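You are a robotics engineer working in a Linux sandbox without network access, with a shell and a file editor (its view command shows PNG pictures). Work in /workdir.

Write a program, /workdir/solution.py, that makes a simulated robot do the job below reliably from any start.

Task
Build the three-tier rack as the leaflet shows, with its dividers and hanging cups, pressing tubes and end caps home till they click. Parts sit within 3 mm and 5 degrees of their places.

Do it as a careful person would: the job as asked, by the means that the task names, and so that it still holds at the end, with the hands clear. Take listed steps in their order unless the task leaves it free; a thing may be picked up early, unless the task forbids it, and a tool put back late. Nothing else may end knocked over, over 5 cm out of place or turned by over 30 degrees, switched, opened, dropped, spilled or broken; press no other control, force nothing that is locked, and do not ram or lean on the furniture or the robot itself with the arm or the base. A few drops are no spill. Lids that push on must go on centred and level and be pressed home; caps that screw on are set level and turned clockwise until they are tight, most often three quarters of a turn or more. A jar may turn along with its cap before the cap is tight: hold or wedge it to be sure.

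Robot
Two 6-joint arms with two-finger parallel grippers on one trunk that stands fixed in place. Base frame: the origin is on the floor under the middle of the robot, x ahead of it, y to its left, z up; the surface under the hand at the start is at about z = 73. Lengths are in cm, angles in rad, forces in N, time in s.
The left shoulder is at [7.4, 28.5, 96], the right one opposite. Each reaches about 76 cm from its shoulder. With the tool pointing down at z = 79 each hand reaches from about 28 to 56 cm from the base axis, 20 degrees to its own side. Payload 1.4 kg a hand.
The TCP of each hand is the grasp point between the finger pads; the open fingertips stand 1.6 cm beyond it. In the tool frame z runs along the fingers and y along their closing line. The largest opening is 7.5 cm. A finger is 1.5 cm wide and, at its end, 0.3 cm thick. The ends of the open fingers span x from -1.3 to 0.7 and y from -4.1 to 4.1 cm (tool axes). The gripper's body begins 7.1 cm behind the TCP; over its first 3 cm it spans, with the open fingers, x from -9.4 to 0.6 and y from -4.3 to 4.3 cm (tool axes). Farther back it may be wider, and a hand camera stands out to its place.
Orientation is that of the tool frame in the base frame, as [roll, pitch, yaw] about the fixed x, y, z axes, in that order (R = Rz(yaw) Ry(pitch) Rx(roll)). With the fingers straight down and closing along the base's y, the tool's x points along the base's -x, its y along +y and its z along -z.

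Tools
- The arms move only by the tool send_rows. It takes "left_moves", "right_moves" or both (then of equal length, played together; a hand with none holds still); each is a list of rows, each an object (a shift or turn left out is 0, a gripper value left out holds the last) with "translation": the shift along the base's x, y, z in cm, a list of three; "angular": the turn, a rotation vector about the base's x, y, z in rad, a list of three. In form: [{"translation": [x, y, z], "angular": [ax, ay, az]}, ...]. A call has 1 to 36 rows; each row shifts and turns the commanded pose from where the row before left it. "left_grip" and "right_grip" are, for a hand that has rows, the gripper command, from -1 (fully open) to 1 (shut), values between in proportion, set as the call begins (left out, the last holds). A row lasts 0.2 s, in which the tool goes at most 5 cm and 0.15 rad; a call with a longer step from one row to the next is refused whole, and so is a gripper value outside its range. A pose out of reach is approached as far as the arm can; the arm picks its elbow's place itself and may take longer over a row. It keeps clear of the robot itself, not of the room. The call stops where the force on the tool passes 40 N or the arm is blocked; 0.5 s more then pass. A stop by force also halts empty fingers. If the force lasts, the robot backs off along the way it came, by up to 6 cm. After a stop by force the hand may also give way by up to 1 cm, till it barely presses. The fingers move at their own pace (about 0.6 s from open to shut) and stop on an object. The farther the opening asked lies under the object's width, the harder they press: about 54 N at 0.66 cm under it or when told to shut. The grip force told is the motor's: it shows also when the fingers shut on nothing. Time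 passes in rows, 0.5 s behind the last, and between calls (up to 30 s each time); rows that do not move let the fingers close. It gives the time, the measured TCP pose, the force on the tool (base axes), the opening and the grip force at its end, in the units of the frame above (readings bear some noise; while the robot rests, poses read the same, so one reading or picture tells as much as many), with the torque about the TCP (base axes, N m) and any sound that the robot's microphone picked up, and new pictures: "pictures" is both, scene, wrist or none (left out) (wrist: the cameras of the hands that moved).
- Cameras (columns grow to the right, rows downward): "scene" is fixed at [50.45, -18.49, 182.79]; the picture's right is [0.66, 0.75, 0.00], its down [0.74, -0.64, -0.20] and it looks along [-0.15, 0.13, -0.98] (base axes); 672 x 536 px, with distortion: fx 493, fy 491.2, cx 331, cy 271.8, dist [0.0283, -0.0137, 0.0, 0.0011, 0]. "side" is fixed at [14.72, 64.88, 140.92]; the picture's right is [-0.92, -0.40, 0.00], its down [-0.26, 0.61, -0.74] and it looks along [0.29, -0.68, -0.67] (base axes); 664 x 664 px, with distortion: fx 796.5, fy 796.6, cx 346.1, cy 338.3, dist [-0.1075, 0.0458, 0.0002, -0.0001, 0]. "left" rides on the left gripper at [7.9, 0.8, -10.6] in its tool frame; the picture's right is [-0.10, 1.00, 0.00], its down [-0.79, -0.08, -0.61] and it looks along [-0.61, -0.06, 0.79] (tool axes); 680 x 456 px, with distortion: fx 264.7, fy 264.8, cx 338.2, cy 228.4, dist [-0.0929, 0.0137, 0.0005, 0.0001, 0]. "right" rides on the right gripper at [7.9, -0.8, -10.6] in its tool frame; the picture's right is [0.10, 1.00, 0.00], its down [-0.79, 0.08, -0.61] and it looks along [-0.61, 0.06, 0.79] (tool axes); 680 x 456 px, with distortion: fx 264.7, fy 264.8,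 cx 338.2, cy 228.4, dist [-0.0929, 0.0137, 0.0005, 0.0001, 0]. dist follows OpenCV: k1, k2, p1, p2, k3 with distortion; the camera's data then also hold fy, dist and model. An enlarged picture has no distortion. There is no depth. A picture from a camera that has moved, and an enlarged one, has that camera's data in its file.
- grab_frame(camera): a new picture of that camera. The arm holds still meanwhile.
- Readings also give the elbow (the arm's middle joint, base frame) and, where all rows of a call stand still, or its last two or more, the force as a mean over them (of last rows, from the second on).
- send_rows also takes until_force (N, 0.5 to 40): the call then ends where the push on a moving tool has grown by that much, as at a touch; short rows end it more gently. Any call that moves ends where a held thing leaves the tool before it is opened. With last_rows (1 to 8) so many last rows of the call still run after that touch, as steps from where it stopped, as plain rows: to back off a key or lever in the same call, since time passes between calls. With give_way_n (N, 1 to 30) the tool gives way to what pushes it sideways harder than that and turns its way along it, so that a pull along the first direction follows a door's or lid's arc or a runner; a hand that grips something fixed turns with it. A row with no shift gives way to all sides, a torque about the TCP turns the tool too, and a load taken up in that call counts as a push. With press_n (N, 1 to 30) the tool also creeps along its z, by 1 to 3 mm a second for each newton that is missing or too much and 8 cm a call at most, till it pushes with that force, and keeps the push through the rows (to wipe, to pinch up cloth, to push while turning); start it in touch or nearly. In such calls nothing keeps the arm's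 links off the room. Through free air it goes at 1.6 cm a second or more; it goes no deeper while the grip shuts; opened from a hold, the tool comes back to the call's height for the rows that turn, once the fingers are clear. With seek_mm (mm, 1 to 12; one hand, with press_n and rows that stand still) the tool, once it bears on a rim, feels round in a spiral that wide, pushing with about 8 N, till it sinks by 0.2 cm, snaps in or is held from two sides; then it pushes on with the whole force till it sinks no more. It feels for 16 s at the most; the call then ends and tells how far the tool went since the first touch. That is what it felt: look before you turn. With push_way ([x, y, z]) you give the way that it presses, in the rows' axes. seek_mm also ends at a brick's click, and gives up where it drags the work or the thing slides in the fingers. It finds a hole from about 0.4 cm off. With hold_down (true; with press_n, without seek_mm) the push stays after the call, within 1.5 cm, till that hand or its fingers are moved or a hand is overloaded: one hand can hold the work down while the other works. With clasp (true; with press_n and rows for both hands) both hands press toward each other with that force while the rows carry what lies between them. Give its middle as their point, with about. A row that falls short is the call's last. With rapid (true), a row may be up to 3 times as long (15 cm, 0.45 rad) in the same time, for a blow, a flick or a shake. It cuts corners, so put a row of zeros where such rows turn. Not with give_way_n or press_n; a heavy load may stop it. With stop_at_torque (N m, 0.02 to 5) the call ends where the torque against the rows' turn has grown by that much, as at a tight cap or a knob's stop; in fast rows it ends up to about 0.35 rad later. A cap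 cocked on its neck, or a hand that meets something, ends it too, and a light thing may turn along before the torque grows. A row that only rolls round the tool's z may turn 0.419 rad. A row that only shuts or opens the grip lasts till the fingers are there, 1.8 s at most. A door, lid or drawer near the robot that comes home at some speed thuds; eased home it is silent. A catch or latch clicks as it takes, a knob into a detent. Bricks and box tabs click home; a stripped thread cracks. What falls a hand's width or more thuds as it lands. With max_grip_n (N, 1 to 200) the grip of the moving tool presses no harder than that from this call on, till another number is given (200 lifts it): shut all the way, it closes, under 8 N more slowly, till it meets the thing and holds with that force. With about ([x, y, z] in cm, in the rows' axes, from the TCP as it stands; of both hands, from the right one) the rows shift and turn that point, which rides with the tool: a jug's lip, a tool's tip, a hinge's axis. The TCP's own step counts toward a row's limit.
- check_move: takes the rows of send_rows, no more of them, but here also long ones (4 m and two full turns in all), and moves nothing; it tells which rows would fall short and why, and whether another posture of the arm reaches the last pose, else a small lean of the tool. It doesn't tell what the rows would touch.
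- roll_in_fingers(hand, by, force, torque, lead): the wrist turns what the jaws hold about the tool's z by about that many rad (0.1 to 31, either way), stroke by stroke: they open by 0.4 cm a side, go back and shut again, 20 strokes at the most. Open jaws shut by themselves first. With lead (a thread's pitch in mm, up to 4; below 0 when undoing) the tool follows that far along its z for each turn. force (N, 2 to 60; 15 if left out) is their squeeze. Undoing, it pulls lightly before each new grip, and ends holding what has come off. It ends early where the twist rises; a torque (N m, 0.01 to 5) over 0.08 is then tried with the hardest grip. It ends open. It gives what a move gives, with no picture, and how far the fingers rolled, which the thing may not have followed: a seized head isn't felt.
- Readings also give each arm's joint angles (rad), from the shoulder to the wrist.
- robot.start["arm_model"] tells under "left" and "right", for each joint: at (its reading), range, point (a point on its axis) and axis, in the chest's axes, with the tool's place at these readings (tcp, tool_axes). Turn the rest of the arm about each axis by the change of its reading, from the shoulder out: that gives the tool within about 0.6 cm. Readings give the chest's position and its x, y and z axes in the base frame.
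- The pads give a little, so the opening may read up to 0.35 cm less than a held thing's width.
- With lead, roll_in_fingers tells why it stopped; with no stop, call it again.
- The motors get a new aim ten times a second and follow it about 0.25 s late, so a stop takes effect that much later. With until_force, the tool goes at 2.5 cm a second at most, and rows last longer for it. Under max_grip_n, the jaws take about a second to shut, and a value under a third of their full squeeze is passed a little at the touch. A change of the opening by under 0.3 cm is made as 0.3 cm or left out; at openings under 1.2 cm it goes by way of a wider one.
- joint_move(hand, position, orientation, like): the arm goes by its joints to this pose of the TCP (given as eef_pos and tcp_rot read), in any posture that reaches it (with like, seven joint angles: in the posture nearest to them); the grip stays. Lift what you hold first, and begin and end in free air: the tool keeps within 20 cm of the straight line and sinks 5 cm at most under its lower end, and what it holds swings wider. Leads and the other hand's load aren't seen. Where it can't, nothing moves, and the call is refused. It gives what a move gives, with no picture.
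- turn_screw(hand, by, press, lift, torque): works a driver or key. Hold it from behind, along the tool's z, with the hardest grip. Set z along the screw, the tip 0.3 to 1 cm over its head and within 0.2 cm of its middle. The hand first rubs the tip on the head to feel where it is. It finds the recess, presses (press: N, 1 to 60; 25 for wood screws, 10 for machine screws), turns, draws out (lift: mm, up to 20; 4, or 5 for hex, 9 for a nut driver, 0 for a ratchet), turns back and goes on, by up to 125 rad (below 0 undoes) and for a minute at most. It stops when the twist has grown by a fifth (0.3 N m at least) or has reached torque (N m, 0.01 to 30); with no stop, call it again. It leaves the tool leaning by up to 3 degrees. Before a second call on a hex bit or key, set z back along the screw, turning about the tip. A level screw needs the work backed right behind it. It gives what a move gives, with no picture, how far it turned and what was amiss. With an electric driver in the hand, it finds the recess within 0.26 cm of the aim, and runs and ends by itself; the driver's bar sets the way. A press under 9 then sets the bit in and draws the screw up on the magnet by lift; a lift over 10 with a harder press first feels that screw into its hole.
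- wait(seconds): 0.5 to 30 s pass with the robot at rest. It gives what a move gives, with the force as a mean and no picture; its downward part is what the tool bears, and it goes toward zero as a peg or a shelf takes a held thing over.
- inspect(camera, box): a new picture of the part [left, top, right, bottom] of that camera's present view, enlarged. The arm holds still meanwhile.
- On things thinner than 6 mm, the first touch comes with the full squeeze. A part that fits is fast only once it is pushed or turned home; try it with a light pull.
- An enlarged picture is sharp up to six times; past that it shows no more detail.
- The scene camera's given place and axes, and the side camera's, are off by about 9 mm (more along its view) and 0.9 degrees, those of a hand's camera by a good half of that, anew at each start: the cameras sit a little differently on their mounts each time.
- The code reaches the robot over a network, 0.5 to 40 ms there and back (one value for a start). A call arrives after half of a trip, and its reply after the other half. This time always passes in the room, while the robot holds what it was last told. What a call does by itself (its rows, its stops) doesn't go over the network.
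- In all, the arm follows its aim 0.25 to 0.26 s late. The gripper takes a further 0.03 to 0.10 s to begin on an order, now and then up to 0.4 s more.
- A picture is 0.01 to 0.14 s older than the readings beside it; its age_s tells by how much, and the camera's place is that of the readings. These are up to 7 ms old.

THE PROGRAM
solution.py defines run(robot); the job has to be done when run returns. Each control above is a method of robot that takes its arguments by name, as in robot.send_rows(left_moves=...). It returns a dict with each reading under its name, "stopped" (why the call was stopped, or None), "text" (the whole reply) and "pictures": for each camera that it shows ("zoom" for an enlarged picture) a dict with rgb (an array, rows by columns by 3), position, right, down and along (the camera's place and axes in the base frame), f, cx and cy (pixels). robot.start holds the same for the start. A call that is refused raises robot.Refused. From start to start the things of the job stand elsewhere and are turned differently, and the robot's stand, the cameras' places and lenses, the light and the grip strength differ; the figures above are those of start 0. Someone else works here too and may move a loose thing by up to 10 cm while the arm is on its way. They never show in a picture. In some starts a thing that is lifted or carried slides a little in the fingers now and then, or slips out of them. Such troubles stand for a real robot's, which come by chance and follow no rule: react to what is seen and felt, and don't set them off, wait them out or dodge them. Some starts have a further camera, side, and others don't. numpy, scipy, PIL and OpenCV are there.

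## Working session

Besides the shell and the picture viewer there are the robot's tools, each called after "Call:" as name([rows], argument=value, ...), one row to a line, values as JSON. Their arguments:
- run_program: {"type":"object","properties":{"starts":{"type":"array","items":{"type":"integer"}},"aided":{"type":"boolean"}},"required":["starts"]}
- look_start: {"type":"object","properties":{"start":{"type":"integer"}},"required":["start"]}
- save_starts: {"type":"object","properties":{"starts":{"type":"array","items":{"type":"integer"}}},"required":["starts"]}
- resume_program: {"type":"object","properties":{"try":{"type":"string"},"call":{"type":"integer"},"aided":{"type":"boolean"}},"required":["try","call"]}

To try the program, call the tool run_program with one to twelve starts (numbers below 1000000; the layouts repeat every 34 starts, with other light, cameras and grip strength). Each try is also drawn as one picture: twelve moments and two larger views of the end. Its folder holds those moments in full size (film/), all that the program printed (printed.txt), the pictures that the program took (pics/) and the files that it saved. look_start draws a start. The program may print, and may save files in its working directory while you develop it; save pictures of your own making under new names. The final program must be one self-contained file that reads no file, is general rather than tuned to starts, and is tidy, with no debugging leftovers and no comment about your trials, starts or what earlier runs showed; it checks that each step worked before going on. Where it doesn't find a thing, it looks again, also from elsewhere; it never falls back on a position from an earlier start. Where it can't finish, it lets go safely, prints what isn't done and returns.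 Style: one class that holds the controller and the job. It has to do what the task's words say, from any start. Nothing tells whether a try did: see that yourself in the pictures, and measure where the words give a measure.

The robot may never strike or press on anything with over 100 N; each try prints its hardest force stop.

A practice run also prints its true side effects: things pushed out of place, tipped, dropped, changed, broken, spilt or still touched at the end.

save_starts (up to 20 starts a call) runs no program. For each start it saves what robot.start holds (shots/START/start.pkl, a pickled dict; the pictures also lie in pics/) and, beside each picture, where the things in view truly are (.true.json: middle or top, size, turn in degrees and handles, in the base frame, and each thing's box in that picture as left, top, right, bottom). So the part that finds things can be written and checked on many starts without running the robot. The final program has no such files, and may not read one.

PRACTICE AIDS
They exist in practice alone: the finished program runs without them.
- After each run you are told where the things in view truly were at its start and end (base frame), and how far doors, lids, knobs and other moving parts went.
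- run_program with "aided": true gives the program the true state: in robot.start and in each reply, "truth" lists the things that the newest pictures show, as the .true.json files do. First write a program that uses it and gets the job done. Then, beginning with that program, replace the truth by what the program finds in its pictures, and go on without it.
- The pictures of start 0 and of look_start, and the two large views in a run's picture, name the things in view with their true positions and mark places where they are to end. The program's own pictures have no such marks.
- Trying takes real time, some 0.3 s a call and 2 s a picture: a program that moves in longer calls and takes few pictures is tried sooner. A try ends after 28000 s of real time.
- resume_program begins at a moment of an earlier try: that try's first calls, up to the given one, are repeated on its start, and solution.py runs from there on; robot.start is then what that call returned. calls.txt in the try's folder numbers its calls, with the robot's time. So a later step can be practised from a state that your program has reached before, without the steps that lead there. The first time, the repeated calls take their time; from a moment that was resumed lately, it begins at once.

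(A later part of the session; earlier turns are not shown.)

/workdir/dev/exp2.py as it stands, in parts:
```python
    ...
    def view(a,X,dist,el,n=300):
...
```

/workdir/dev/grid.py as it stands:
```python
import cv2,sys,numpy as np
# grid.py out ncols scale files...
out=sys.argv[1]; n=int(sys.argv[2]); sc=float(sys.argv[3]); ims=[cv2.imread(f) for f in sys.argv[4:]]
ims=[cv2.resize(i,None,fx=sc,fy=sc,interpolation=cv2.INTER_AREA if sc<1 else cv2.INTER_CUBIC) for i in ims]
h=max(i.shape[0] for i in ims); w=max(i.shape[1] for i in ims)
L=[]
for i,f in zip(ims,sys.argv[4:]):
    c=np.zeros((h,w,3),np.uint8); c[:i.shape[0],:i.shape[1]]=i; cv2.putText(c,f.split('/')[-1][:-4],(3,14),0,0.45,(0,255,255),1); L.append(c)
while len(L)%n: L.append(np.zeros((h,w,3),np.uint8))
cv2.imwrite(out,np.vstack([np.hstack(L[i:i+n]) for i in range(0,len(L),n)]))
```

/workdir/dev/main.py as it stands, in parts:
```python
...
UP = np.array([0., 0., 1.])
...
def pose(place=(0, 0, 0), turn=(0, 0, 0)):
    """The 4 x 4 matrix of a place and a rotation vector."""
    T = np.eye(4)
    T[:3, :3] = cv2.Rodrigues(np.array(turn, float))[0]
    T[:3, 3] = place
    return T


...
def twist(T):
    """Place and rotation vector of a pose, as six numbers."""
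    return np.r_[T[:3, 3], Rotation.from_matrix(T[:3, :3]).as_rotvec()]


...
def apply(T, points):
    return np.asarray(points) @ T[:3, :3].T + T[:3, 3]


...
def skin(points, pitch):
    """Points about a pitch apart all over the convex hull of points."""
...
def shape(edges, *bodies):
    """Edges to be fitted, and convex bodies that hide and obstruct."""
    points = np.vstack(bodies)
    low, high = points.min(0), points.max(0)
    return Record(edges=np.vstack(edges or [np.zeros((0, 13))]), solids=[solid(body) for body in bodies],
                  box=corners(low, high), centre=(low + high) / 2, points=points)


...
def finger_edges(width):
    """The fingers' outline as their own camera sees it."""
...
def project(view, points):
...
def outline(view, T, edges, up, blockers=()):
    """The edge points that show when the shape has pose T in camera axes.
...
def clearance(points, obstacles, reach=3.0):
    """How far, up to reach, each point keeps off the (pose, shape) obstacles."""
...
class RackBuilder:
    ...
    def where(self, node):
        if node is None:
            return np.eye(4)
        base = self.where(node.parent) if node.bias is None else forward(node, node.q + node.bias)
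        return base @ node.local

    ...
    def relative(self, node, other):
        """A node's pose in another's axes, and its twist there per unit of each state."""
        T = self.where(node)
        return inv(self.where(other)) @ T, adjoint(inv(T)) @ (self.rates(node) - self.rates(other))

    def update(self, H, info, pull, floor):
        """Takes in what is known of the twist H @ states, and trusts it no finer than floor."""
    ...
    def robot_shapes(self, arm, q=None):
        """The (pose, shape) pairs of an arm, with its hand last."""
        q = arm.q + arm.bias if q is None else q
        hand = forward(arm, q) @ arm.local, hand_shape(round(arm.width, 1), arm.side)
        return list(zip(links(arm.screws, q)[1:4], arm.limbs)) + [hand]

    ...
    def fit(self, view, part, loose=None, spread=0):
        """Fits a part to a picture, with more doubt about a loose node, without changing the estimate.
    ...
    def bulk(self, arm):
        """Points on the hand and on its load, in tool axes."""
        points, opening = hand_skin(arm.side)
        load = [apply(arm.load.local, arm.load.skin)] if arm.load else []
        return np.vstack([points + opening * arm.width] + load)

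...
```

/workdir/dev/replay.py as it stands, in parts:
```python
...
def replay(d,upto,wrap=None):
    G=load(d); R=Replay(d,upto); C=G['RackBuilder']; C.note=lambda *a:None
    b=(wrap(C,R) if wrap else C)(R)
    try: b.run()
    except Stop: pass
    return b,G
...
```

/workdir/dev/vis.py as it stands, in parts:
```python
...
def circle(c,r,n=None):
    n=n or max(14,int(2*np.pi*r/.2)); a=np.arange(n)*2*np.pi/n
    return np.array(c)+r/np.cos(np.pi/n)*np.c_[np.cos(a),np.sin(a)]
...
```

```bash
cd /workdir; f() { awk -v a=$2 -v b=$3 '$1>=a && $1<=b' runs/$1/log.txt | cut -c1-${4:-160}; echo; }; f 021_start20 112 141 140; d=runs/021_start20/ov; python3 dev/grid.py dev/g.png 3 0.75 $(ls $d/01[2-3]*.jpg | head -8 | tail -6)
```

```text
 112   160    fit left divider holder n 123 q 0.91 s 0.8 blur 2.7 [ 0.085  0.06  -0.162  0.    -0.001 -0.001]
 112   160    fit left divider n 175 q 0.85 s 0.7 blur 3.2 [ 0.032  0.113  0.133 -0.001 -0.001  0.   ]
 113   161   glide left miss [ 0.037  0.028 -0.057] F [-1.  0.  0.] dq [ 6.  4. -2.  3.  7.  4.]
 114   162   grip left 0 -> 0.3 53.1
 115   164   glide left miss [-0.288  0.025 -0.353] F [ 0.  1. -0.] dq [ 0. -5. -8.  4.  0.  0.]
 116   164 INSERT divider left [33.91  -3.596 77.173] z [ 0.172  0.    -0.985] strain 0.0
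 121   177   grip right 7.5 -> 7.49 0.1
 124   184    fit left cream tray n 809 q 0.87 s 1.3 blur 5.9 [ 0.269  0.119  0.077  0.002  0.003 -0.003]
 125   184    fit right cream tray n 769 q 0.79 s 1.1 blur 5.8 [ 0.133 -0.012 -0.122  0.002 -0.005 -0.   ]
 125   184    fitW right cream tray n 769 q 0.77 s 1.0 blur 17.9 [ 0.138 -0.012 -0.115  0.001 -0.006  0.   ]
 125   184    fit right divider n 140 q 0.89 s 0.8 blur 6.6 [ 0.112  0.113 -0.086  0.008  0.001 -0.004]
 126   186   glide left miss [-0.002  0.076  0.079] F [ 1. -0.  0.] dq [-0.  5. -5.  2. -4. -1.]
 127   186    fit left cream tray n 797 q 0.86 s 0.8 blur 1.9 [ 0.041 -0.008 -0.     0.001  0.001  0.001]
 128   186    fit right cream tray n 583 q 0.83 s 0.3 blur 2.2 [ 0.032 -0.01  -0.019 -0.     0.    -0.   ]
 128   186    fit right divider n 117 q 0.92 s 0.7 blur 1.9 [ 0.069 -0.038  0.04  -0.     0.002 -0.003]
 129   188   glide left miss [ 0.067 -0.155  0.948] F [-0. -1.  6.] dq [ -0.  25.   2. -13.  -1.   3.]
 129   188 AGAIN divider
 130   190   glide left miss [-0.122  0.15  -0.615] F [ 0. -0. -1.] dq [  1.  -2. -19.  20.  -1.   3.]
 131   190    fit left cream tray n 790 q 0.87 s 0.9 blur 2.8 [ 0.051 -0.045  0.062  0.001  0.     0.002]
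 132   190    fit right cream tray n 535 q 0.82 s 0.8 blur 2.8 [-0.008  0.045 -0.012 -0.    -0.    -0.003]
 132   190    fit right divider n 156 q 0.85 s 0.5 blur 4.7 [ 0.063 -0.029  0.005 -0.003  0.001 -0.003]
 133   191   glide left miss [-0.025 -0.096  0.17 ] F [-0. -0. -1.] dq [ 0. -8. -2.  1.  3.  3.]
 134   191    fit left cream tray n 797 q 0.86 s 0.8 blur 1.7 [ 0.042 -0.031 -0.009  0.     0.001  0.001]
 135   191    fit right cream tray n 580 q 0.84 s 0.2 blur 2.2 [-0.006  0.003 -0.002 -0.    -0.    -0.   ]
 135   191    fit right divider n 117 q 0.94 s 0.8 blur 1.8 [ 0.095 -0.046  0.048  0.001  0.002 -0.002]
 136   194   glide left miss [ 0.157 -0.205  0.982] F [-0.  0.  2.] dq [  1.  10.   8. -15.   6.   5.]
 136   194 AGAIN divider
 137   195   glide left miss [-0.107  0.18  -0.107] F [-2.  1. -1.] dq [  2.  -4. -14.   7.   6.   2.]
 138   195    fit left cream tray n 794 q 0.86 s 0.3 blur 2.9 [0.017 0.004 0.012 0.    0.    0.002]
 139   195    fit right cream tray n 564 q 0.84 s 0.4 blur 2.7 [-0.015 -0.003 -0.01   0.    -0.    -0.001]
 139   195    fit right divider n 117 q 0.93 s 0.4 blur 4.5 [ 0.081 -0.012  0.011  0.001  0.002 -0.002]
 140   197   glide left miss [ 0.152 -0.292  0.969] F [-0. -0.  2.] dq [ 1. 15. -4. -6.  6.  0.]
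 140   197 AGAIN divider
 141   198   glide left miss [-0.054  0.002 -0.037] F [ 1.  0. -0.] dq [  1.  -3. -17.  10.   6.   3.]
```

View /workdir/dev/g.png

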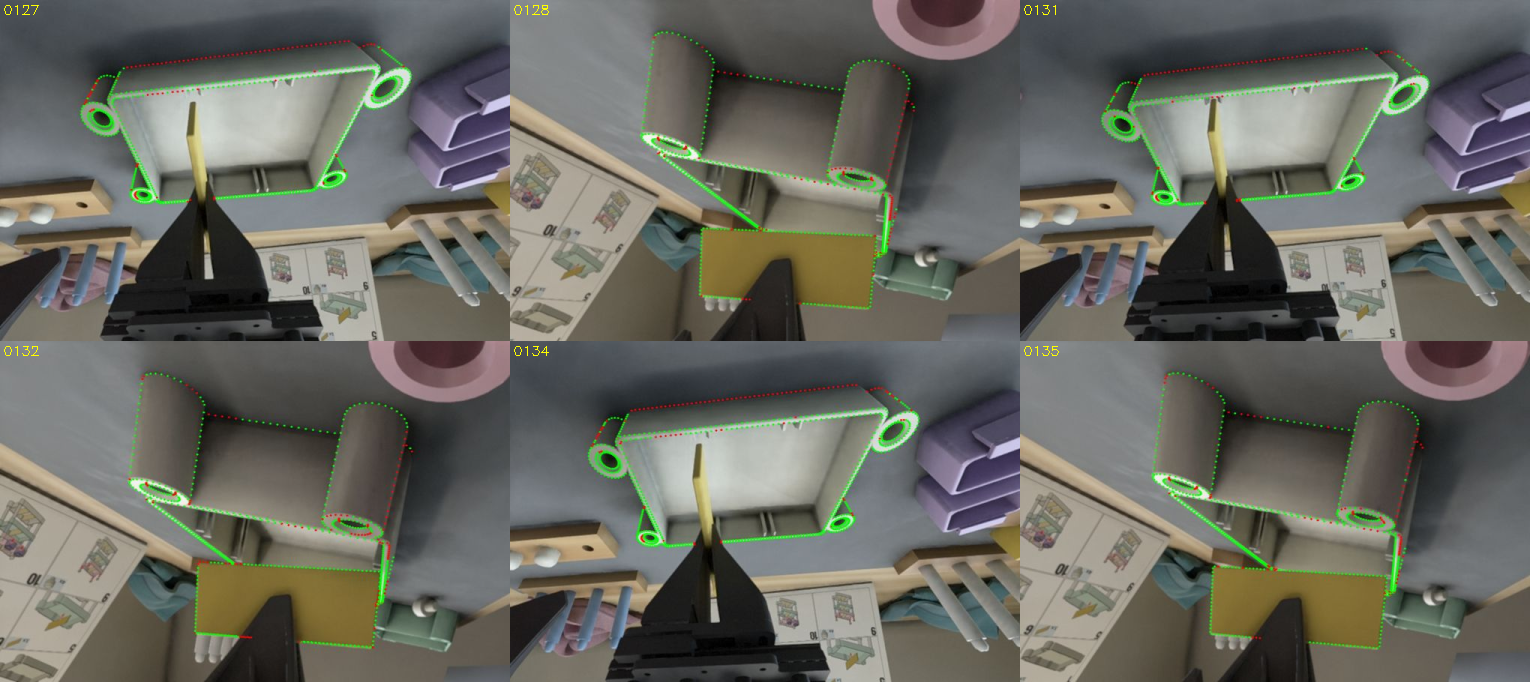

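```bash
cd /workdir; cat > dev/u8.py <<'E'
from replay import *
import sys
run,calls=sys.argv[1],list(map(int,sys.argv[2:]))
out=[]
def wrap(C,R):
    G=C.fit.__globals__; globals().update({k:v for k,v in G.items() if k[0]!='_'})
    class W(C):
        def refine(s,view,part):
            f=super().refine(view,part)
            if R.n in calls and part.parent in s.arms:
                arm=part.parent; prior,H=s.relative(part,view.eye); tray=[p for p in s.parts if p.name.endswith('tray') and p.done][-1]
                print(R.n,'local',twist(part.local@pose((0,0,3))@pose(turn=(0,0,np.pi/2))@pose(turn=(0,np.pi,0))),'mount',twist(inv(arm.mount)@arm.eye.local)*[1,1,1,100,100,100],'in tray',apply(s.relative(part,tray)[0],[(0,-5.15,0),(0,5.15,0)]).ravel())
                line=outline(view,prior,part.shape.edges,UP,[(prior,part.shape.solids)])
                u=project(view,apply(prior,line.points)); c=(u.min(0)+u.max(0))/2; k=800/np.ptp(u,axis=0).max()*.7
                M=np.array([[k,0,200-k*c[0]],[0,k,400-k*c[1]]]); im=cv2.warpAffine(view.rgb[...,::-1].copy(),M,(400,800),flags=cv2.INTER_CUBIC)
                for p in u@M[:,:2].T+M[:,2]: cv2.circle(im,tuple(np.round(p*8).astype(int)),8,(255,0,0),-1,cv2.LINE_AA,3)
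                rib=np.array([(x+d,y,z) for x in (-2.7,0,2.7) for d in (-.25,.25) for y in (-4.75,4.75) for z in np.arange(.4,3.4,.2)])
                for p in project(view,apply(s.relative(tray,view.eye)[0],rib))@M[:,:2].T+M[:,2]: cv2.circle(im,tuple(np.round(p*8).astype(int)),8,(0,0,255),-1,cv2.LINE_AA,3)
                for p in project(view,apply(s.relative(arm,view.eye)[0],outline(view,s.relative(arm,view.eye)[0],finger_edges(arm.width),np.zeros(3)).points))@M[:,:2].T+M[:,2]: cv2.circle(im,tuple(np.round(p*8).astype(int)),8,(255,255,0),-1,cv2.LINE_AA,3)
                out.append(im)
            return f
    return W
b,G=replay(run,max(calls)+1,wrap); cv2.imwrite('dev/g.png',np.hstack(out))
E
awk '$1>=155 && $1<=260' runs/021_start20/log.txt | grep -E "fit left cream|AGAIN|INSERT|seated" | cut -c1-50 | awk '{printf "%s %s;", $1,$3}'; python3 dev/u8.py runs/021_start20 124 127 134 138
```

```text
156 INSERT;161 fit;164 fit;167 fit;169 AGAIN;171 fit;174 fit;176 AGAIN;178 fit;183 AGAIN;185 fit;187 AGAIN;189 fit;194 AGAIN;196 INSERT;201 fit;204 fit;214 fit;215 seated;224 INSERT;227 fit;230 fit;240 fit;241 seated;251 INSERT;259 fit;124 local [ 0.03  0.    0.24 -0.    0.17 -0.  ] mount [ 0.32  0.37 -0.33 -1.1   0.12  0.23] in tray [-3.    4.9   6.04 -2.98 -5.3   7.49]
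127 local [-0.07 -0.    0.33 -0.    0.17  0.  ] mount [ 0.31  0.36 -0.33 -1.12  0.2   0.18] in tray [-2.7   4.99  4.27 -2.7  -5.2   5.76]
134 local [-0.06 -0.    0.31 -0.    0.17  0.01] mount [ 0.3   0.36 -0.33 -1.14  0.27  0.06] in tray [-2.78  5.07  4.36 -2.79 -5.14  5.7 ]
138 local [-0.06 -0.    0.29 -0.    0.17  0.01] mount [ 0.3   0.36 -0.33 -1.15  0.28  0.03] in tray [-2.6   5.12  4.12 -2.6  -5.09  5.53]
```

View /workdir/dev/g.png

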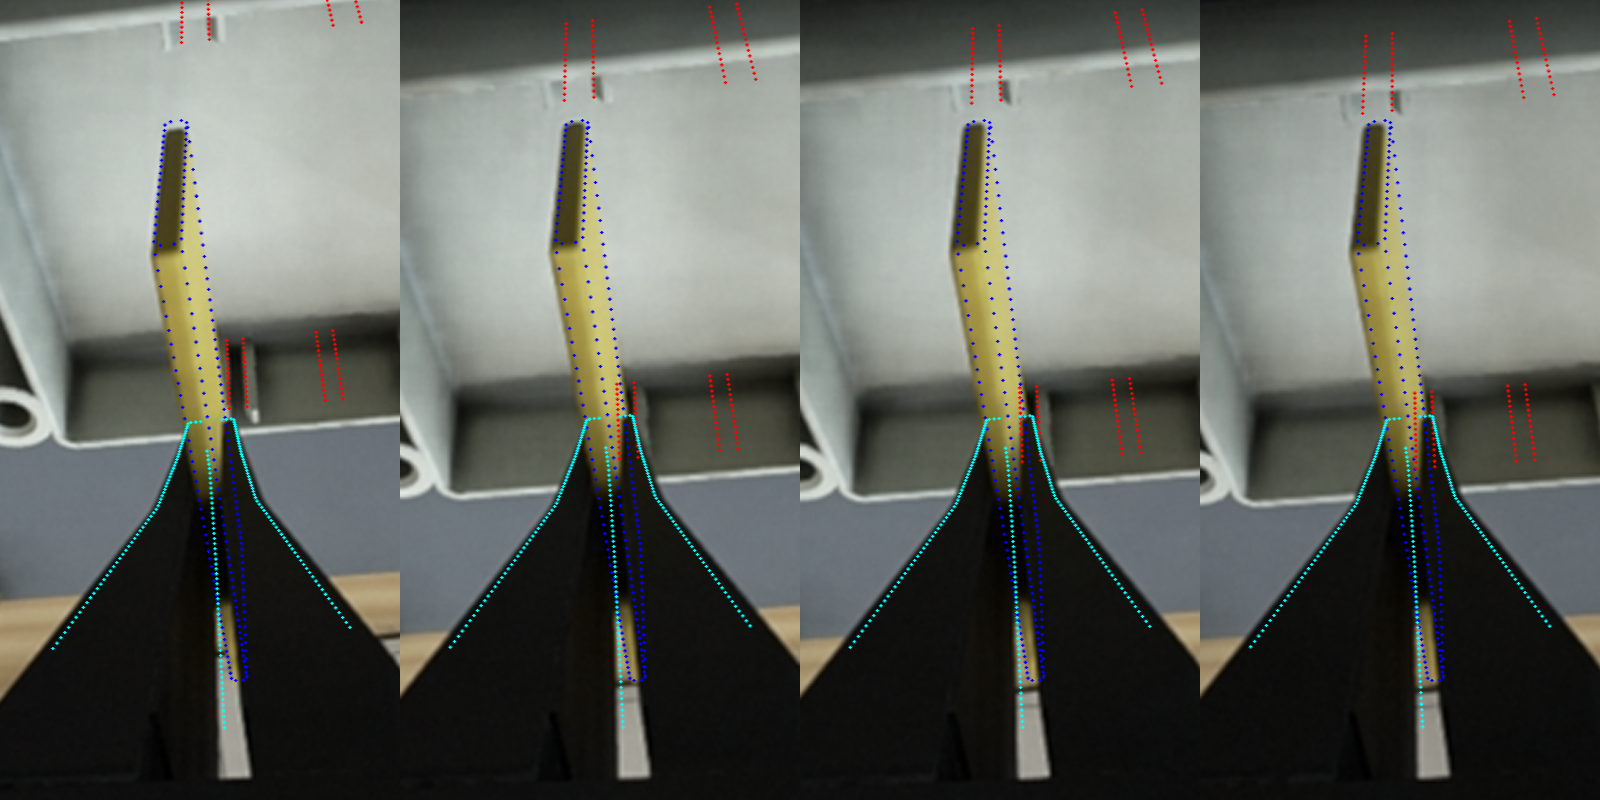

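```bash
cd /workdir; cat > dev/u9.py <<'E'
from replay import *
import sys
run,a,b=sys.argv[1],int(sys.argv[2]),int(sys.argv[3])
def wrap(C,R):
    G=C.fit.__globals__; globals().update({k:v for k,v in G.items() if k[0]!='_'})
    class W(C):
        def lead_in(s,arm,base,seat,aside):
            s.ctx=base,seat
            if R.n>=a: print('go aside',aside[:1],'start',s.corner(arm),end=' ')
            r=super().lead_in(arm,base,seat,aside); s.ctx=None
            if R.n>=a: print(R.n,r)
            return r
        def corner(s,arm):
            base,seat=s.ctx; return apply(inv(s.where(base)@seat)@s.where(arm.load),(0,-5.15,0))
        def glide(s,arm,*p,**k):
            m=super().glide(arm,*p,**k)
            if getattr(s,'ctx',None) and R.n>=a: print(s.corner(arm),end='')
            return m
    return W
replay(run,b,wrap)
E
python3 dev/u9.py runs/021_start20 120 240
```

```text
go aside [0.] start [-0.02 -5.01  3.9 ] [ 0.17 -4.91  2.93]129 False
go aside [0.08] start [ 0.07 -5.1   3.99] [ 0.32 -4.82  2.96]136 False
go aside [-0.17] start [-0.11 -5.11  3.72] [ 0.17 -4.81  2.93]140 False
go aside [0.17] start [ 0.01 -4.93  3.78] [ 0.37 -4.77  4.08][ 0.33 -4.81  4.08][ 0.33 -4.81  4.08][ 0.2  -4.73  4.04][ 0.3  -4.75  2.91]148 False
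go aside [-0.05] start [-0.1  -5.05  3.9 ] [ 0.27 -4.7   2.6 ][ 0.37 -4.8   2.35][ 0.21 -4.87  2.82]154 False
go aside [-0.] start [-0.08 -5.21  3.56] [ 0.17 -4.95  2.9 ]169 False
go aside [0.11] start [ 0.1  -5.07  3.88] [ 0.39 -4.71  2.94]176 False
go aside [-0.06] start [ 0.16 -5.01  3.77] [-0.2  -4.95  3.81][-0.2  -5.05  3.81][-0.08 -4.95  3.97][ 0.14 -4.88  2.85]183 False
go aside [-0.08] start [-0.15 -5.05  3.7 ] [ 0.3  -4.64  2.8 ]187 False
go aside [0.22] start [ 0.03 -4.9   3.81] [ 0.41 -4.83  3.96][ 0.38 -4.85  4.01][ 0.26 -4.96  4.03][ 0.51 -4.75  2.94]194 False
go aside [-0.] start [ 0.05 -5.18  4.  ] [-0.02 -5.09  1.92][ 0.07 -5.24  1.73][-0.04 -5.32  1.71][-0.11 -5.25  0.02]209 True
go aside [-0.] start [ 0.08 -5.2   3.91] [-0.05 -4.96  2.07][ 0.01 -5.2   1.79][-0.06 -5.31  1.8 ][-0.08 -5.24  0.11]235 True
```

```bash
cd /workdir; f() { awk -v a=$2 -v b=$3 '$1>=a && $1<=b' runs/$1/log.txt | grep -v "   fit" | cut -c1-${4:-160}; echo; }; f 021_start30 50 92 200 | grep -E "PICK|TEXT|TROUB"; cat > dev/u10.py <<'E'
from replay import *
b,G=replay('runs/021_start30',64); globals().update({k:v for k,v in G.items() if k[0]!='_'})
arm=b.arms[1]; print(arm.q,arm.bias); q=arm.q
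for name,(T,body) in zip(('upper','fore','wrist','hand'),b.robot_shapes(arm,q)):
    P=apply(T,skin(body.points,1) if name!='hand' else b.bulk(arm)); c=clearance(P,[b.trunk],20); print(name,c.min(),P[c.argmin()], P.min(0))
E
python3 dev/u10.py; f 021_start30 270 294 150; f 021_start24 60 112 150 | grep -vE "glide|grip"
```

```text
  57    73 PICK cup right [22.347  4.04  77.283] z [ 0.002  0.173 -0.985] strain 0.0 cost 0.648 w 5.0 to [ 40.081 -18.994  73.487   0.     -0.     -0.369]
  63    79   TEXT right hand out of reach, approached as far as the arm can: row 3 (row 3: the arm would meet the robot's body; short by 0.8 cm and 0.0 rad)
  63    79 TROUBLE the fingers do not get to the cup
  64    82 PICK cup right [22.303  4.184 77.239] z [ 0.002  0.177 -0.984] strain 0.0 cost 0.857 w 5.0 to [ 43.219 -19.378  73.438   0.      0.     -1.035]
  70    86   TEXT right hand out of reach, approached as far as the arm can: row 4 (row 4: the arm would meet the robot's body; short by 0.7 cm and 0.0 rad)
  70    86 TROUBLE the fingers do not get to the cup
  71    88 PICK cup right [22.34   4.145 77.215] z [ 0.006  0.347 -0.938] strain 0.0 cost 0.919 w 5.0 to [ 47.485 -20.554  73.426   0.      0.     -0.929]
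  77    93   TEXT right hand out of reach, approached as far as the arm can: row 3 (row 3: the arm would meet the robot's body; short by 1.0 cm and 0.0 rad)
  77    93 TROUBLE the fingers do not get to the cup
  78    96 PICK cup right [22.317  4.268 77.233] z [-0.002  0.181 -0.983] strain 0.0 cost 0.742 w 5.0 to [ 42.99  -19.566  73.425   0.     -0.      0.085]
  81    98 TROUBLE the right arm was stopped (it fell short)
  81    98 PICK cup right [22.316  4.218 77.219] z [ 0.002  0.349 -0.937] strain 0.0 cost 0.737 w 5.0 to [ 40.754 -19.639  73.425  -0.     -0.     -1.799]
[ 1.14  0.61  1.81  0.52  1.51 -0.37] [-0.    0.01  0.    0.03 -0.02 -0.03]
upper 1.2646106885033532 [ 10.81 -29.1   91.26] [  1.21 -34.15  91.26]
fore 8.708438960752197 [ 11.92  -7.63 110.33] [  7.54 -20.46  98.38]
wrist 3.3354748575739244 [17.74  4.98 91.91] [16.54 -0.98 91.91]
hand 1.2721246311163128 [16.27  2.62 85.73] [16.27 -8.29 76.9 ]
 270   332   glide left miss [-0.059  0.057  0.034] F [-0. -0.  0.] dq [ 3.  3.  3.  1. -4. -2.]
 271   334   push 3.0 at [ 0.028  0.09  -0.403] z 85.769 F [0. 0. 0.] {}
 272   335   push 5.5 at [-0.092  0.064 -0.306] z 85.464 F [ 0. -0.  5.] {}
 273   336   push 8.0 at [-0.186 -0.    -0.15 ] z 85.389 F [0. 0. 7.] {}
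 274   337   TEXT heard: snap
 274   337   push 10.5 at [-0.179 -0.015 -0.238] z 85.301 F [ 1. -1.  8.] {'heard': 'snap'}
 275   338   push 0.0 at [-0.001  0.064 -0.048] z 85.491 F [ 0. -0. -0.] {}
 276   339   grip left 3.6 -> 3.57 0.1
 277   341   glide left miss [ 0.101 -0.064 -0.214] F [-0.  0. -1.] dq [ -1. -11.   8.  -1.  -2.  -5.]
 277   341 PICK white tube left [50.583 30.021 83.51 ] z [ 0.171  0.004 -0.985] strain 0.0 cost 0.088 w 1.6 to [29.615  7.309 76.998 -0.003 -0.002 -1.
 277   341   grip left 3.6 -> 3.57 0.0
 281   348   glide left miss [ 0.161 -0.08   0.185] F [ 0. -0. -0.] dq [ -3.  -5.  17. -11.  -5.  -8.]
 283   349   glide left miss [ 0.079 -0.016  0.037] F [ 0. -1.  0.] dq [ -3.  -7.  28. -20.  -4.  -7.]
 284   350   grip left 0 -> 1.47 49.6
 285   352   glide left miss [ 0.098 -0.079 -0.417] F [ 0. -1. -0.] dq [ -2. -20.  19. -10.   0.   0.]
 286   352 INSERT white tube left [29.552  7.498 85.269] z [ 0.009 -0.14  -0.99 ] strain 0.0
 290   364   grip right 7.5 -> 7.5 0.1
 291   364 TROUBLE the white tube does not show in the fingers
 291   364 PICK white tube left [29.759  7.524 89.073] z [ 0.013 -0.134 -0.991] strain 0.0 cost 0.04 w 1.47 to [29.439  7.321 77.006 -0.003 -0.001 -1.
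 291   364 INSERT white tube left [29.466  7.487 85.28 ] z [ 0.009 -0.141 -0.99 ] strain 0.0
 293   365   grip right 7.5 -> 7.5 0.0

  76   101 TROUBLE the cup is not where it was put
  82   114 locate cup [28.59  22.464 75.935] 0.844 0.677 [1.459 0.755 1.449 1.114]
  82   114 PICK cup right [48.778 -0.999 77.279] z [ 0.481  0.136 -0.866] strain 0.0 cost 0.253 w 5.0 to [52.236 -2.    73.515  0.    -0.    -1.644]
 100   137 PICK cap right [48.34  -8.825 75.532] z [ 0.031 -0.171 -0.985] strain 0.0 cost 3.101 w 2.1 to [45.585 -3.078 74.547  1.003  1.327 -1.003]
 107   148 TROUBLE the fingers do not get to the cap
 108   150 PICK cup left [51.726 -1.701 77.213] z [ 0.764 -0.045 -0.643] strain 0.0 cost 0.523 w 5.0 to [52.117 10.526 73.502 -0.    -0.    -1.64 ]
```

```bash
cd /workdir && wc -l dev/src/* && cat dev/build.sh && cat dev/src/e_core.py
```

```text
  258 dev/src/a_geom.py
  251 dev/src/b_vis.py
   93 dev/src/c_arm.py
  106 dev/src/d_parts.py
  440 dev/src/e_core.py
  182 dev/src/f_find.py
  416 dev/src/g_job.py
 1746 total
#!/bin/bash
# build.sh [final]
cd /workdir; cat dev/src/*.py > dev/main.py
if [ "$1" = final ]; then cp dev/main.py solution.py; else cat dev/main.py dev/hooks.py > solution.py; fi


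# ---------------------------------------------------------------- the controller and the job

REACH = np.array([45, 45, 35, 25, 20, 14])
STIFFNESS = np.array([8000, 8000, 8000, 1000, 1000, 1000])
STILL = {"translation": [0, 0, 0]}
OPEN, BACK, LIFT = 7.5, 6.0, 4.0
ATTEMPTS = 7
RESTING = 0.2, 0.2, 0.01, 0.002, 0.002, 0.02
GUESSED = 0.4, 0.4, 0.02, 0.004, 0.004, 0.1
SHIFTED = 0.8, 0.8, 0.1, 0.005, 0.005, 0.1
GRIPPED = 0.25, 0.03, 0.25, 0.008, 0.04, 0.008
SLIPPED = 0.5, 0.02, 0.5, 0.005, 0.1, 0.005
ASKEW = 0.5, 0.5, 0.5, 0.06, 0.06, 0.06
IN_HOLDER = 0.08, 0.08, 0.02, 0.005, 0.005, 0.005
SEATED = 0.02, 0.02, 0.02, 0.005, 0.005, 0.005


class RackBuilder:
    """Trouble in a step is raised as RuntimeError; the step is then tried anew."""

    def __init__(self, robot):
        self.robot, self.reading, self.clicked = robot, robot.start, False
        self.rng = np.random.default_rng(0)
        self.nodes, self.cov = [], np.zeros((0, 0))
        self.kit, self.parts = kit(), []
        self.missing = [self.node(np.eye(4), np.zeros(6), name=name, tint=tint, done=False, cargo=[], **fields)
                        for name, (count, tint, fields) in self.kit.items() for _ in range(count)]
        self.base, = (part for part in self.missing if part.name == "cream tray")
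        self.variety = 0
        self.trunk = np.eye(4), shape([], corners((-15, -44, 76), (15, 44, 90)), corners((-6, -4, 90), (4, 4, 170)))
        self.fences = [fence(np.eye(4), (15, -80, 0), (90, 80, 14))]
        self.table = self.node(pose(TABLE * UP), np.zeros(6), name="mat", shape=shape(
            [loft(block(*MAT, -0.3, 0)[1:], 1.0)], corners((-200, -200, -20), (200, 200, 0))))
        self.arms = [self.new_arm(name) for name in ("left", "right")]
        scene = robot.start["pictures"]["scene"]
        self.scene = self.node(camera_pose(scene), (0.6, 0.6, 1.2, 0.012, 0.012, 0.012),
                               name="scene", view=lens(scene))

    def new_arm(self, name):
        arm = self.node(np.eye(4), np.zeros(6), **vars(arm_model(self.robot.start, name)))
        arm.q = arm.aim = self.joints(arm)
        arm.sag = np.zeros(6)
        arm.bias, arm.bias_slot = np.zeros(6), self.grow((0.015, 0.015, 0.015, 0.03, 0.05, 0.05))
        picture = self.robot.start["pictures"][name]
        arm.mount = inv(forward(arm, arm.q)) @ camera_pose(picture)
        arm.eye = self.node(arm.mount, (0.3, 0.3, 0.6, 0.006, 0.006, 0.006), arm, name=name, view=lens(picture))
        arm.width = arm.opening = self.reading[name + "_width"]
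        arm.load = None
        arm.limbs = limb_shapes(arm)
        arm.skins = [skin(limb.points, 4) for limb in arm.limbs]
        return arm

    def other(self, arm):
        return self.arms[arm is self.arms[0]]

    # ------------------------------------------------------------ the estimate

    def grow(self, spread):
        """Adds six states to the filter."""
        n = len(self.cov)
        self.cov = np.pad(self.cov, (0, 6))
        self.cov[n:, n:] = np.diag(np.square(spread))
        return slice(n, n + 6)

    def node(self, local, spread, parent=None, **fields):
        """An uncertain pose, local to a parent; its states are a twist in its own axes."""
        self.nodes.append(Record(local=local, parent=parent, slot=self.grow(spread), bias=None, **fields))
        return self.nodes[-1]

    def where(self, node):
        if node is None:
            return np.eye(4)
        base = self.where(node.parent) if node.bias is None else forward(node, node.q + node.bias)
        return base @ node.local

    def rates(self, node):
        """A node's twist in the base frame per unit of each state."""
        if node is None:
            return np.zeros((6, len(self.cov)))
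        J = self.rates(node.parent)
        J[:, node.slot] = adjoint(self.where(node))
        if node.bias is not None:
            J[:, node.bias_slot] = joint_rates(node, node.q + node.bias)
        return J

    def relative(self, node, other):
        """A node's pose in another's axes, and its twist there per unit of each state."""
        T = self.where(node)
        return inv(self.where(other)) @ T, adjoint(inv(T)) @ (self.rates(node) - self.rates(other))

    def update(self, H, info, pull, floor):
        """Takes in what is known of the twist H @ states, and trusts it no finer than floor."""
        gain = self.cov @ H.T @ inv(np.eye(6) + info @ (H @ self.cov @ H.T + floor))
        step = gain @ pull
        self.cov -= gain @ info @ H @ self.cov
        self.cov = (self.cov + self.cov.T) / 2
        for node in self.nodes:
            node.local = node.local @ pose(*step[node.slot].reshape(2, 3))
        for arm in self.arms:
            arm.bias = arm.bias + step[arm.bias_slot]

    def doubt(self, node, spread):
        """A covariance from spreads along the tool's axes, or the base's about the node's middle."""
        T, arm = self.where(node), node.parent or node
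        axes = pose(apply(T, node.shape.centre)) if arm.bias is None else self.where(arm)
        A = adjoint(inv(T) @ axes) * spread
        return A @ A.T

    def loosen(self, node, spread, keep=1.0):
        self.cov[node.slot] *= keep
        self.cov[:, node.slot] *= keep
        self.cov[node.slot, node.slot] += self.doubt(node, spread)

    def attach(self, node, parent):
        """From now on the node rides with this parent."""
        node.local, H = self.relative(node, parent)
        node.parent = parent
        F = np.eye(len(self.cov))
        F[node.slot] = H
        self.cov = F @ self.cov @ F.T

    def put(self, node, parent, local, spread):
        """Forgets the node's past and starts from a new pose."""
        node.parent, node.local = parent, local
        self.loosen(node, spread, keep=0)

    def follow(self, arm, q):
        """Takes new joint readings; the farther the arm has gone, the less its last small error holds."""
        way = norm(REACH * (q - arm.q))
        if way > 0.01:
            keep = 0.97 * np.exp(-way / 40)
            arm.q, arm.local = q, pose(*keep * twist(arm.local).reshape(2, 3))
            spread = np.sqrt(1 - keep ** 2) * np.repeat((0.15, 0.005), 3)
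            self.loosen(arm, spread, keep)

    # ------------------------------------------------------------ looking

    def robot_shapes(self, arm, q=None):
        """The (pose, shape) pairs of an arm, with its hand last."""
        q = arm.q + arm.bias if q is None else q
        hand = forward(arm, q) @ arm.local, hand_shape(round(arm.width, 1), arm.side)
        return list(zip(links(arm.screws, q)[1:4], arm.limbs)) + [hand]

    def blockers(self, eye, but=None):
        """What may hide things from a camera, as (pose in its axes, solids)."""
        things = [(self.where(part), part.shape.solids) for part in self.parts if part is not but]
        things.append((self.trunk[0], self.trunk[1].solids))
        for arm in self.arms:
            shapes = [(T, body.solids) for T, body in self.robot_shapes(arm)]
            things += [(shapes[-1][0], shapes[-1][1][:-2])] if arm.eye is eye else shapes
        back = inv(self.where(eye))
        return [(back @ T, solids) for T, solids in things]

    def picture(self, eye, points=None):
        """A new picture, enlarged to show the points; None if they are out of view."""
        if points is None:
            reply = self.robot.grab_frame(camera=eye.name)
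        else:
            X, size = apply(inv(self.where(eye)), points), eye.view.size
            u = project(eye.view, X[X[:, 2] > 2]).clip(0, size)
            if len(u) == 0 or np.ptp(u, axis=0).min() < 2:
                return None
            least = max(1 / 6, 0.028 * eye.view.f[0] / X[:, 2].mean())
            half = size / 2 * min(max(*np.ptp(u, axis=0) / size, least), 1)
            middle = np.clip((u.min(0) + u.max(0)) / 2, half, size - half)
            reply = self.robot.inspect(camera=eye.name, box=np.r_[middle - half, middle + half].astype(int).tolist())
        picture, = reply["pictures"].values()
        if eye.parent is not None:
            self.follow(eye.parent, inverse(eye.parent, camera_pose(picture) @ inv(eye.parent.mount)))
        return Record(eye=eye, shown=[], **vars(lens(picture)))

    def fit(self, view, part, loose=None, spread=0):
        """Fits a part to a picture, with more doubt about a loose node, without changing the estimate.

        A part's apparent size tells little about its distance.
        """
        prior, H = self.relative(part, view.eye)
        _, width, length = np.sort(np.ptp(part.shape.box, axis=0))
        ray = np.r_[part.shape.centre - inv(prior)[:3, 3], 0, 0, 0] * 0.06 / width
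        floor = np.diag(np.repeat((0.012, 0.02 / length), 3) ** 2) + np.outer(ray, ray)
        cov = H @ self.cov @ H.T + floor
        if loose:
            cov += H[:, loose.slot] @ self.doubt(loose, spread) @ H[:, loose.slot].T
        others, sight = self.blockers(view.eye, part), unit(apply(prior, part.shape.centre))

        def blockers(T):
            farther = pose(sight * (sight @ gap(prior, T)[0]))
            return [(T, part.shape.solids)] + [(farther @ other, solids) for other, solids in others]

        fit = fit_shape(view, prior, cov, part.shape.edges, self.where(part)[2, :3], blockers)
        return fit and Record(H=H, floor=floor, **vars(fit))

    def refine(self, view, part):
        """Updates the estimate if the part shows about where it should, and tells whether it did."""
        edge_on = part.name == "divider" and part.parent is view.eye.parent
        fit = None if edge_on else self.fit(view, part)
        if fit is None:
            return False
        if (fit.quality < 0.8 or fit.surprise > 4) and part.parent not in view.shown:
            doubt = (part, SLIPPED) if part.parent in self.arms else (self.root(part), SHIFTED)
            wide = self.fit(view, part, *doubt)
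            if wide and wide.quality > 0.6 and better(wide, fit) > (0.08 if fit.surprise < 4 else -0.02):
                self.loosen(*doubt)
                fit = wide
        if fit.quality < 0.55 or fit.surprise > 7:
            return False
        self.update(fit.H, fit.info, fit.pull, fit.floor)
        view.shown.append(part)
        return True

    def portrait(self, eye, parts, margin=1.5):
        """One picture of the parts."""
        points = np.vstack([apply(self.where(part), part.shape.box) for part in parts])
        return self.picture(eye, (points[:, None] + corners([-margin] * 3, [margin] * 3)).reshape(-1, 3))

    def look(self, eye, *parts, margin=1.5):
        """Looks at the parts; tells of each whether it showed."""
        view = self.portrait(eye, parts, margin)
        return [view is not None and self.refine(view, part) for part in parts]

    def see_fingers(self, arm):
        """Finds how a hand's camera sits from the fingers' outline."""
        view = self.picture(arm.eye)
        prior, H = self.relative(arm, arm.eye)
        floor = np.diag(np.square((0.05, 0.025, 0.05, 0.01, 0.01, 0.01)))
        fit = fit_shape(view, prior, H @ self.cov @ H.T, finger_edges(arm.width), np.zeros(3), lambda T: [])
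        if fit is None or fit.quality < 0.7:
            return False
        self.update(H, fit.info, fit.pull, floor)
        return True

    # ------------------------------------------------------------ planning

    def obstacles(self, arm, but=None, other=True):
        """What an arm has to keep off, as (pose, shape) pairs."""
        things = [(self.where(part), part.shape) for part in self.parts + [self.table]
                  if part.parent is not arm and part is not but]
        things += [self.trunk] + [(self.where(self.table) @ T, body) for T, body in self.fences]
        return things + (self.robot_shapes(self.other(arm)) if other else [])

    def bulk(self, arm):
        """Points on the hand and on its load, in tool axes."""
        points, opening = hand_skin(arm.side)
        load = [apply(arm.load.local, arm.load.skin)] if arm.load else []
        return np.vstack([points + opening * arm.width] + load)

    def room(self, arm, q, hand, obstacles, margin=0.0):
        """The clearance of an arm at each of the true joint angles q.

        With margin, a point loses that share of its distance from the fingertips.
        """
        moved = links(arm.screws, q)
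        upper = arm.skins[0][arm.skins[0][:, 2] > arm.points[1, 2] + 8]
        tools = moved[5] @ arm.home
        points = [carried(T, p) for T, p in zip(moved[1:4], [upper] + arm.skins[1:])]
        points = np.concatenate(points + [carried(tools, hand)], 1)
        room = clearance(points, obstacles)
        if margin:
            room -= margin * np.clip(norm(points - tools[:, None, :3, 3], axis=-1) - 2.5, 0, 15)
        rear = hand_skin(arm.side)[0]
        own = clearance(carried(inv(moved[1]) @ tools, rear[rear[:, 2] < -9]), [(np.eye(4), arm.limbs[0])], 4.5)
        return np.minimum(room.min(1), own.min(1) - 1.5)

    def route(self, arm, goal):
        """Joint angles between which straight moves lead clear of everything to the goal, or None."""
        hand, obstacles = self.bulk(arm), self.obstacles(arm)
        ends = np.array([arm.q + arm.bias, goal])
        T = forward(arm, ends)
        near = [shifted(E, way * d) for E in T for d in (2, 5, 9, 14)
                for way in (UP, -E[:3, 2], UP - E[:3, 2], (-1, 0, 0.3) * np.ones(3))]
        spots = np.r_[ends, inverse(arm, np.array(near))]
        for count in (20, 80, 250, 500):
            mix = ends[0] + self.rng.uniform(-0.2, 1.2, (count, 1)).clip(0, 1) * (goal - ends[0])
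            noise = self.rng.normal(size=mix.shape) * self.rng.uniform(0.05, min(0.1 + count / 400, 0.6), (count, 1))
            high = forward(arm, mix + noise)
            high[:, :3, 3] += self.rng.uniform((-8, 0, 0), (2, 0, 22), (count, 3))
            spots = np.r_[spots, inverse(arm, high)]
            room = self.room(arm, spots, hand, obstacles)
            keep = (np.arange(len(spots)) < 2) | ((strain(arm, spots) < 1) & (room > 1.2))
            spots, room = spots[keep], room[keep]
            way = norm(REACH * (spots[:, None] - spots), axis=-1)
            cost = way * (1 + way * count / 5000) + 10 + 4 * (6 - room[:, None] - room)
            free = np.zeros(way.shape, bool)
            for _ in range(100 + count):
                before = dijkstra(cost, indices=1, return_predecessors=True)[1]
                path = [0]
                while path[-1] > 1 or len(path) == 1:
                    path.append(before[path[-1]])
                if path[-1] < 0:
                    break
                for a, b in zip(path, path[1:]):
                    if not free[a, b]:
                        t = np.linspace(0, 1, int(way[a, b] / 2.5) + 3)[1:-1]
                        need = np.minimum(room[a] + 0.1 * t * way[a, b], room[b] + 0.1 * (1 - t) * way[a, b])
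                        q = spots[a] + t[:, None] * (spots[b] - spots[a])
                        free[a, b] = (self.room(arm, q, hand, obstacles) > np.minimum(need - 0.4, 2.3)).all()
                    if not free[a, b]:
                        cost[a, b] = cost[b, a] = np.inf
                        break
                else:
                    return spots[path[1:]]
        return None

    # ------------------------------------------------------------ moving

    def joints(self, arm):
        return np.array(self.reading[arm.name + "_joint angles"])[JOINTS]

    def take_reading(self, reading):
        self.reading = reading
        self.clicked |= any(sound in str(reading.get("heard")) for sound in ("snap", "click"))
        for arm in self.arms:
            arm.width = reading[arm.name + "_width"]
            if abs(self.joints(arm) - arm.q).max() > 0.004:
                self.follow(arm, self.joints(arm))

    def rows(self, arm, aims):
        T = forward(arm, np.vstack([arm.aim, aims]))
        return [{"translation": shift.tolist(), "angular": turn.tolist()} for shift, turn in map(gap, T, T[1:])]

    def allowed(self, arm, aims):
        """Whether the robot itself would follow a run of joint angles."""
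        rows = self.rows(arm, aims[::-1][::len(aims) // 36 + 1][::-1])
        with suppress(self.robot.Refused):
            return "short" not in self.robot.check_move(**{arm.name + "_moves": rows})["text"]
        return True

    def send(self, arm, aims, rest=0, **options):
        """Commands a run of joint angles as rows."""
        rows = self.rows(arm, aims) + [STILL] * rest
        for k in range(0, len(rows), 36):
            self.take_reading(self.robot.send_rows(**{arm.name + "_moves": rows[k:k + 36]}, **options))
            self.follow(arm, self.joints(arm))
            if self.reading["stopped"]:
                self.halt(arm, self.reading["stopped"])
        arm.aim = np.array(aims[-1])

    def halt(self, arm, reason):
        """After a move that fell short, aims the arm at where it is."""
        arm.aim, arm.sag = self.joints(arm), np.zeros(6)
        position, orientation, like = (list(self.reading[arm.name + key])
                                       for key in ("_eef_pos", "_tcp_rot", "_joint angles"))
        with suppress(self.robot.Refused):
            self.take_reading(self.robot.joint_move(hand=arm.name, position=position,
                                                    orientation=orientation, like=like))
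        raise RuntimeError(f"the {arm.name} arm was stopped ({reason})")

    def legs(self, arm, path, speed=1.0):
        """Rows of joint angles through the path, easing in and out of each leg."""
        aims = []
        for a, b in zip([arm.aim, *path], path):
            T = forward(arm, np.linspace(a, b, 21))
            steps = norm(list(map(gap, T, T[1:])), axis=-1).max(0) * 20
            count = int(max(steps / (4.5, 0.135)) * np.pi / 2 / speed) + 2
            aims.append(a + (1 - np.cos(np.linspace(0, np.pi, count + 1)[1:, None])) / 2 * (b - a))
        return np.vstack(aims)

    def aim_for(self, arm, T):
        """The joint readings at which the tool truly has pose T."""
        return inverse(arm, T @ inv(arm.local)) - arm.bias

    def drive(self, arm, q):
        """Goes round everything to the true joint angles q; tells whether there was a way."""
        for _ in range(3):
            path = self.route(arm, q)
            if path is None:
                return False
            aims = self.legs(arm, path - arm.bias)
            if self.allowed(arm, aims):
                break
        else:
            return False
        arm.sag = np.zeros(6)
        self.send(arm, aims, rest=1)
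        if abs(arm.aim - arm.q).max() > 0.07:
            self.halt(arm, "it fell short")
        if arm.load:
            self.loosen(arm.load, np.multiply(SLIPPED, 0.2))
        return True

    def travel(self, arm, T):
        """Goes to the tool pose T; an idle arm in the way makes room."""
        q, other = inverse(arm, T), self.other(arm)
        if other.load is None and self.room(arm, q[None], self.bulk(arm), self.robot_shapes(other))[0] < 2.9:
            self.park(other)
        if not (self.drive(arm, q) or other.load is None and self.park(other) and self.drive(arm, q)):
            raise RuntimeError(f"the {arm.name} arm finds no free way")

    def park(self, arm):
        """Takes an arm aside; tells whether it moved."""
        q = inverse(arm, shifted(downward(1.15 * arm.side, 0.35), (20, 60 * arm.side, 102)))
        return abs(q - arm.bias - arm.q).max() > 0.1 and self.drive(arm, q)

    def glide(self, arm, *poses, pace=1.0):
        """Goes straight through tool poses; tells how far the tool ends from the last."""
        path = [forward(arm, arm.aim - arm.sag + arm.bias) @ arm.local]
        for T in poses:
            start, (shift, turn) = path[-1], gap(path[-1], T)
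            count = int(max(norm(shift), 15 * norm(turn)) / pace) + 1
            path += [shifted(pose(turn=turn * t) @ shifted(start, -start[:3, 3]), start[:3, 3] + shift * t)
                     for t in np.linspace(0, 1, count + 1)[1:]]
        aims = self.aim_for(arm, np.array(path[1:]))
        if strain(arm, aims + arm.bias).max() > 1.35:
            raise RuntimeError(f"the {arm.name} arm does not reach that far")
        self.send(arm, aims + arm.sag, rest=1)
        return gap(poses[-1], self.where(arm))[0]

    def withdraw(self, arm):
        """Lifts a load clear, or opens the fingers a little and draws them back."""
        arm.sag = np.zeros(6)
        if arm.load:
            self.glide(arm, shifted(self.where(arm), LIFT * UP))
        else:
            self.grip(arm, max(arm.opening, arm.width))
            self.glide(arm, self.where(arm) @ pose((0, 0, -BACK)))

    def trim(self, arm):
        """From now on, aims beyond the goal by what the joints now fall short."""
        arm.sag = np.clip(arm.aim - arm.q, -0.03, 0.03)

    def settle(self, arm, T, axes, within=0.09, goes=6):
        """Corrects the aim till the tool is close to pose T along the given axes."""
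        for _ in range(goes):
            error = axes @ axes.T @ gap(T, self.where(arm))[0]
            if norm(error) < within:
                return
            arm.sag = arm.sag + self.aim_for(arm, T) - self.aim_for(arm, shifted(T, 0.8 * error))
            self.glide(arm, T)

    def push(self, arm, T, point, force):
        """Strains the soft joints so that the tool, held at pose T, exerts a force at a point."""
        q = self.aim_for(arm, T)
        torque = joint_rates(arm, q + arm.bias).T @ np.r_[force, np.cross(point, force)]
        self.send(arm, self.legs(arm, [q + torque / STIFFNESS], 0.7), rest=1)

    def grip(self, arm, width):
        if width == 0 or abs(min(width, OPEN) - arm.width) > 0.15:
            self.send(arm, [arm.aim], **{arm.name + "_grip": 1 - min(width, OPEN) / 3.75})
```

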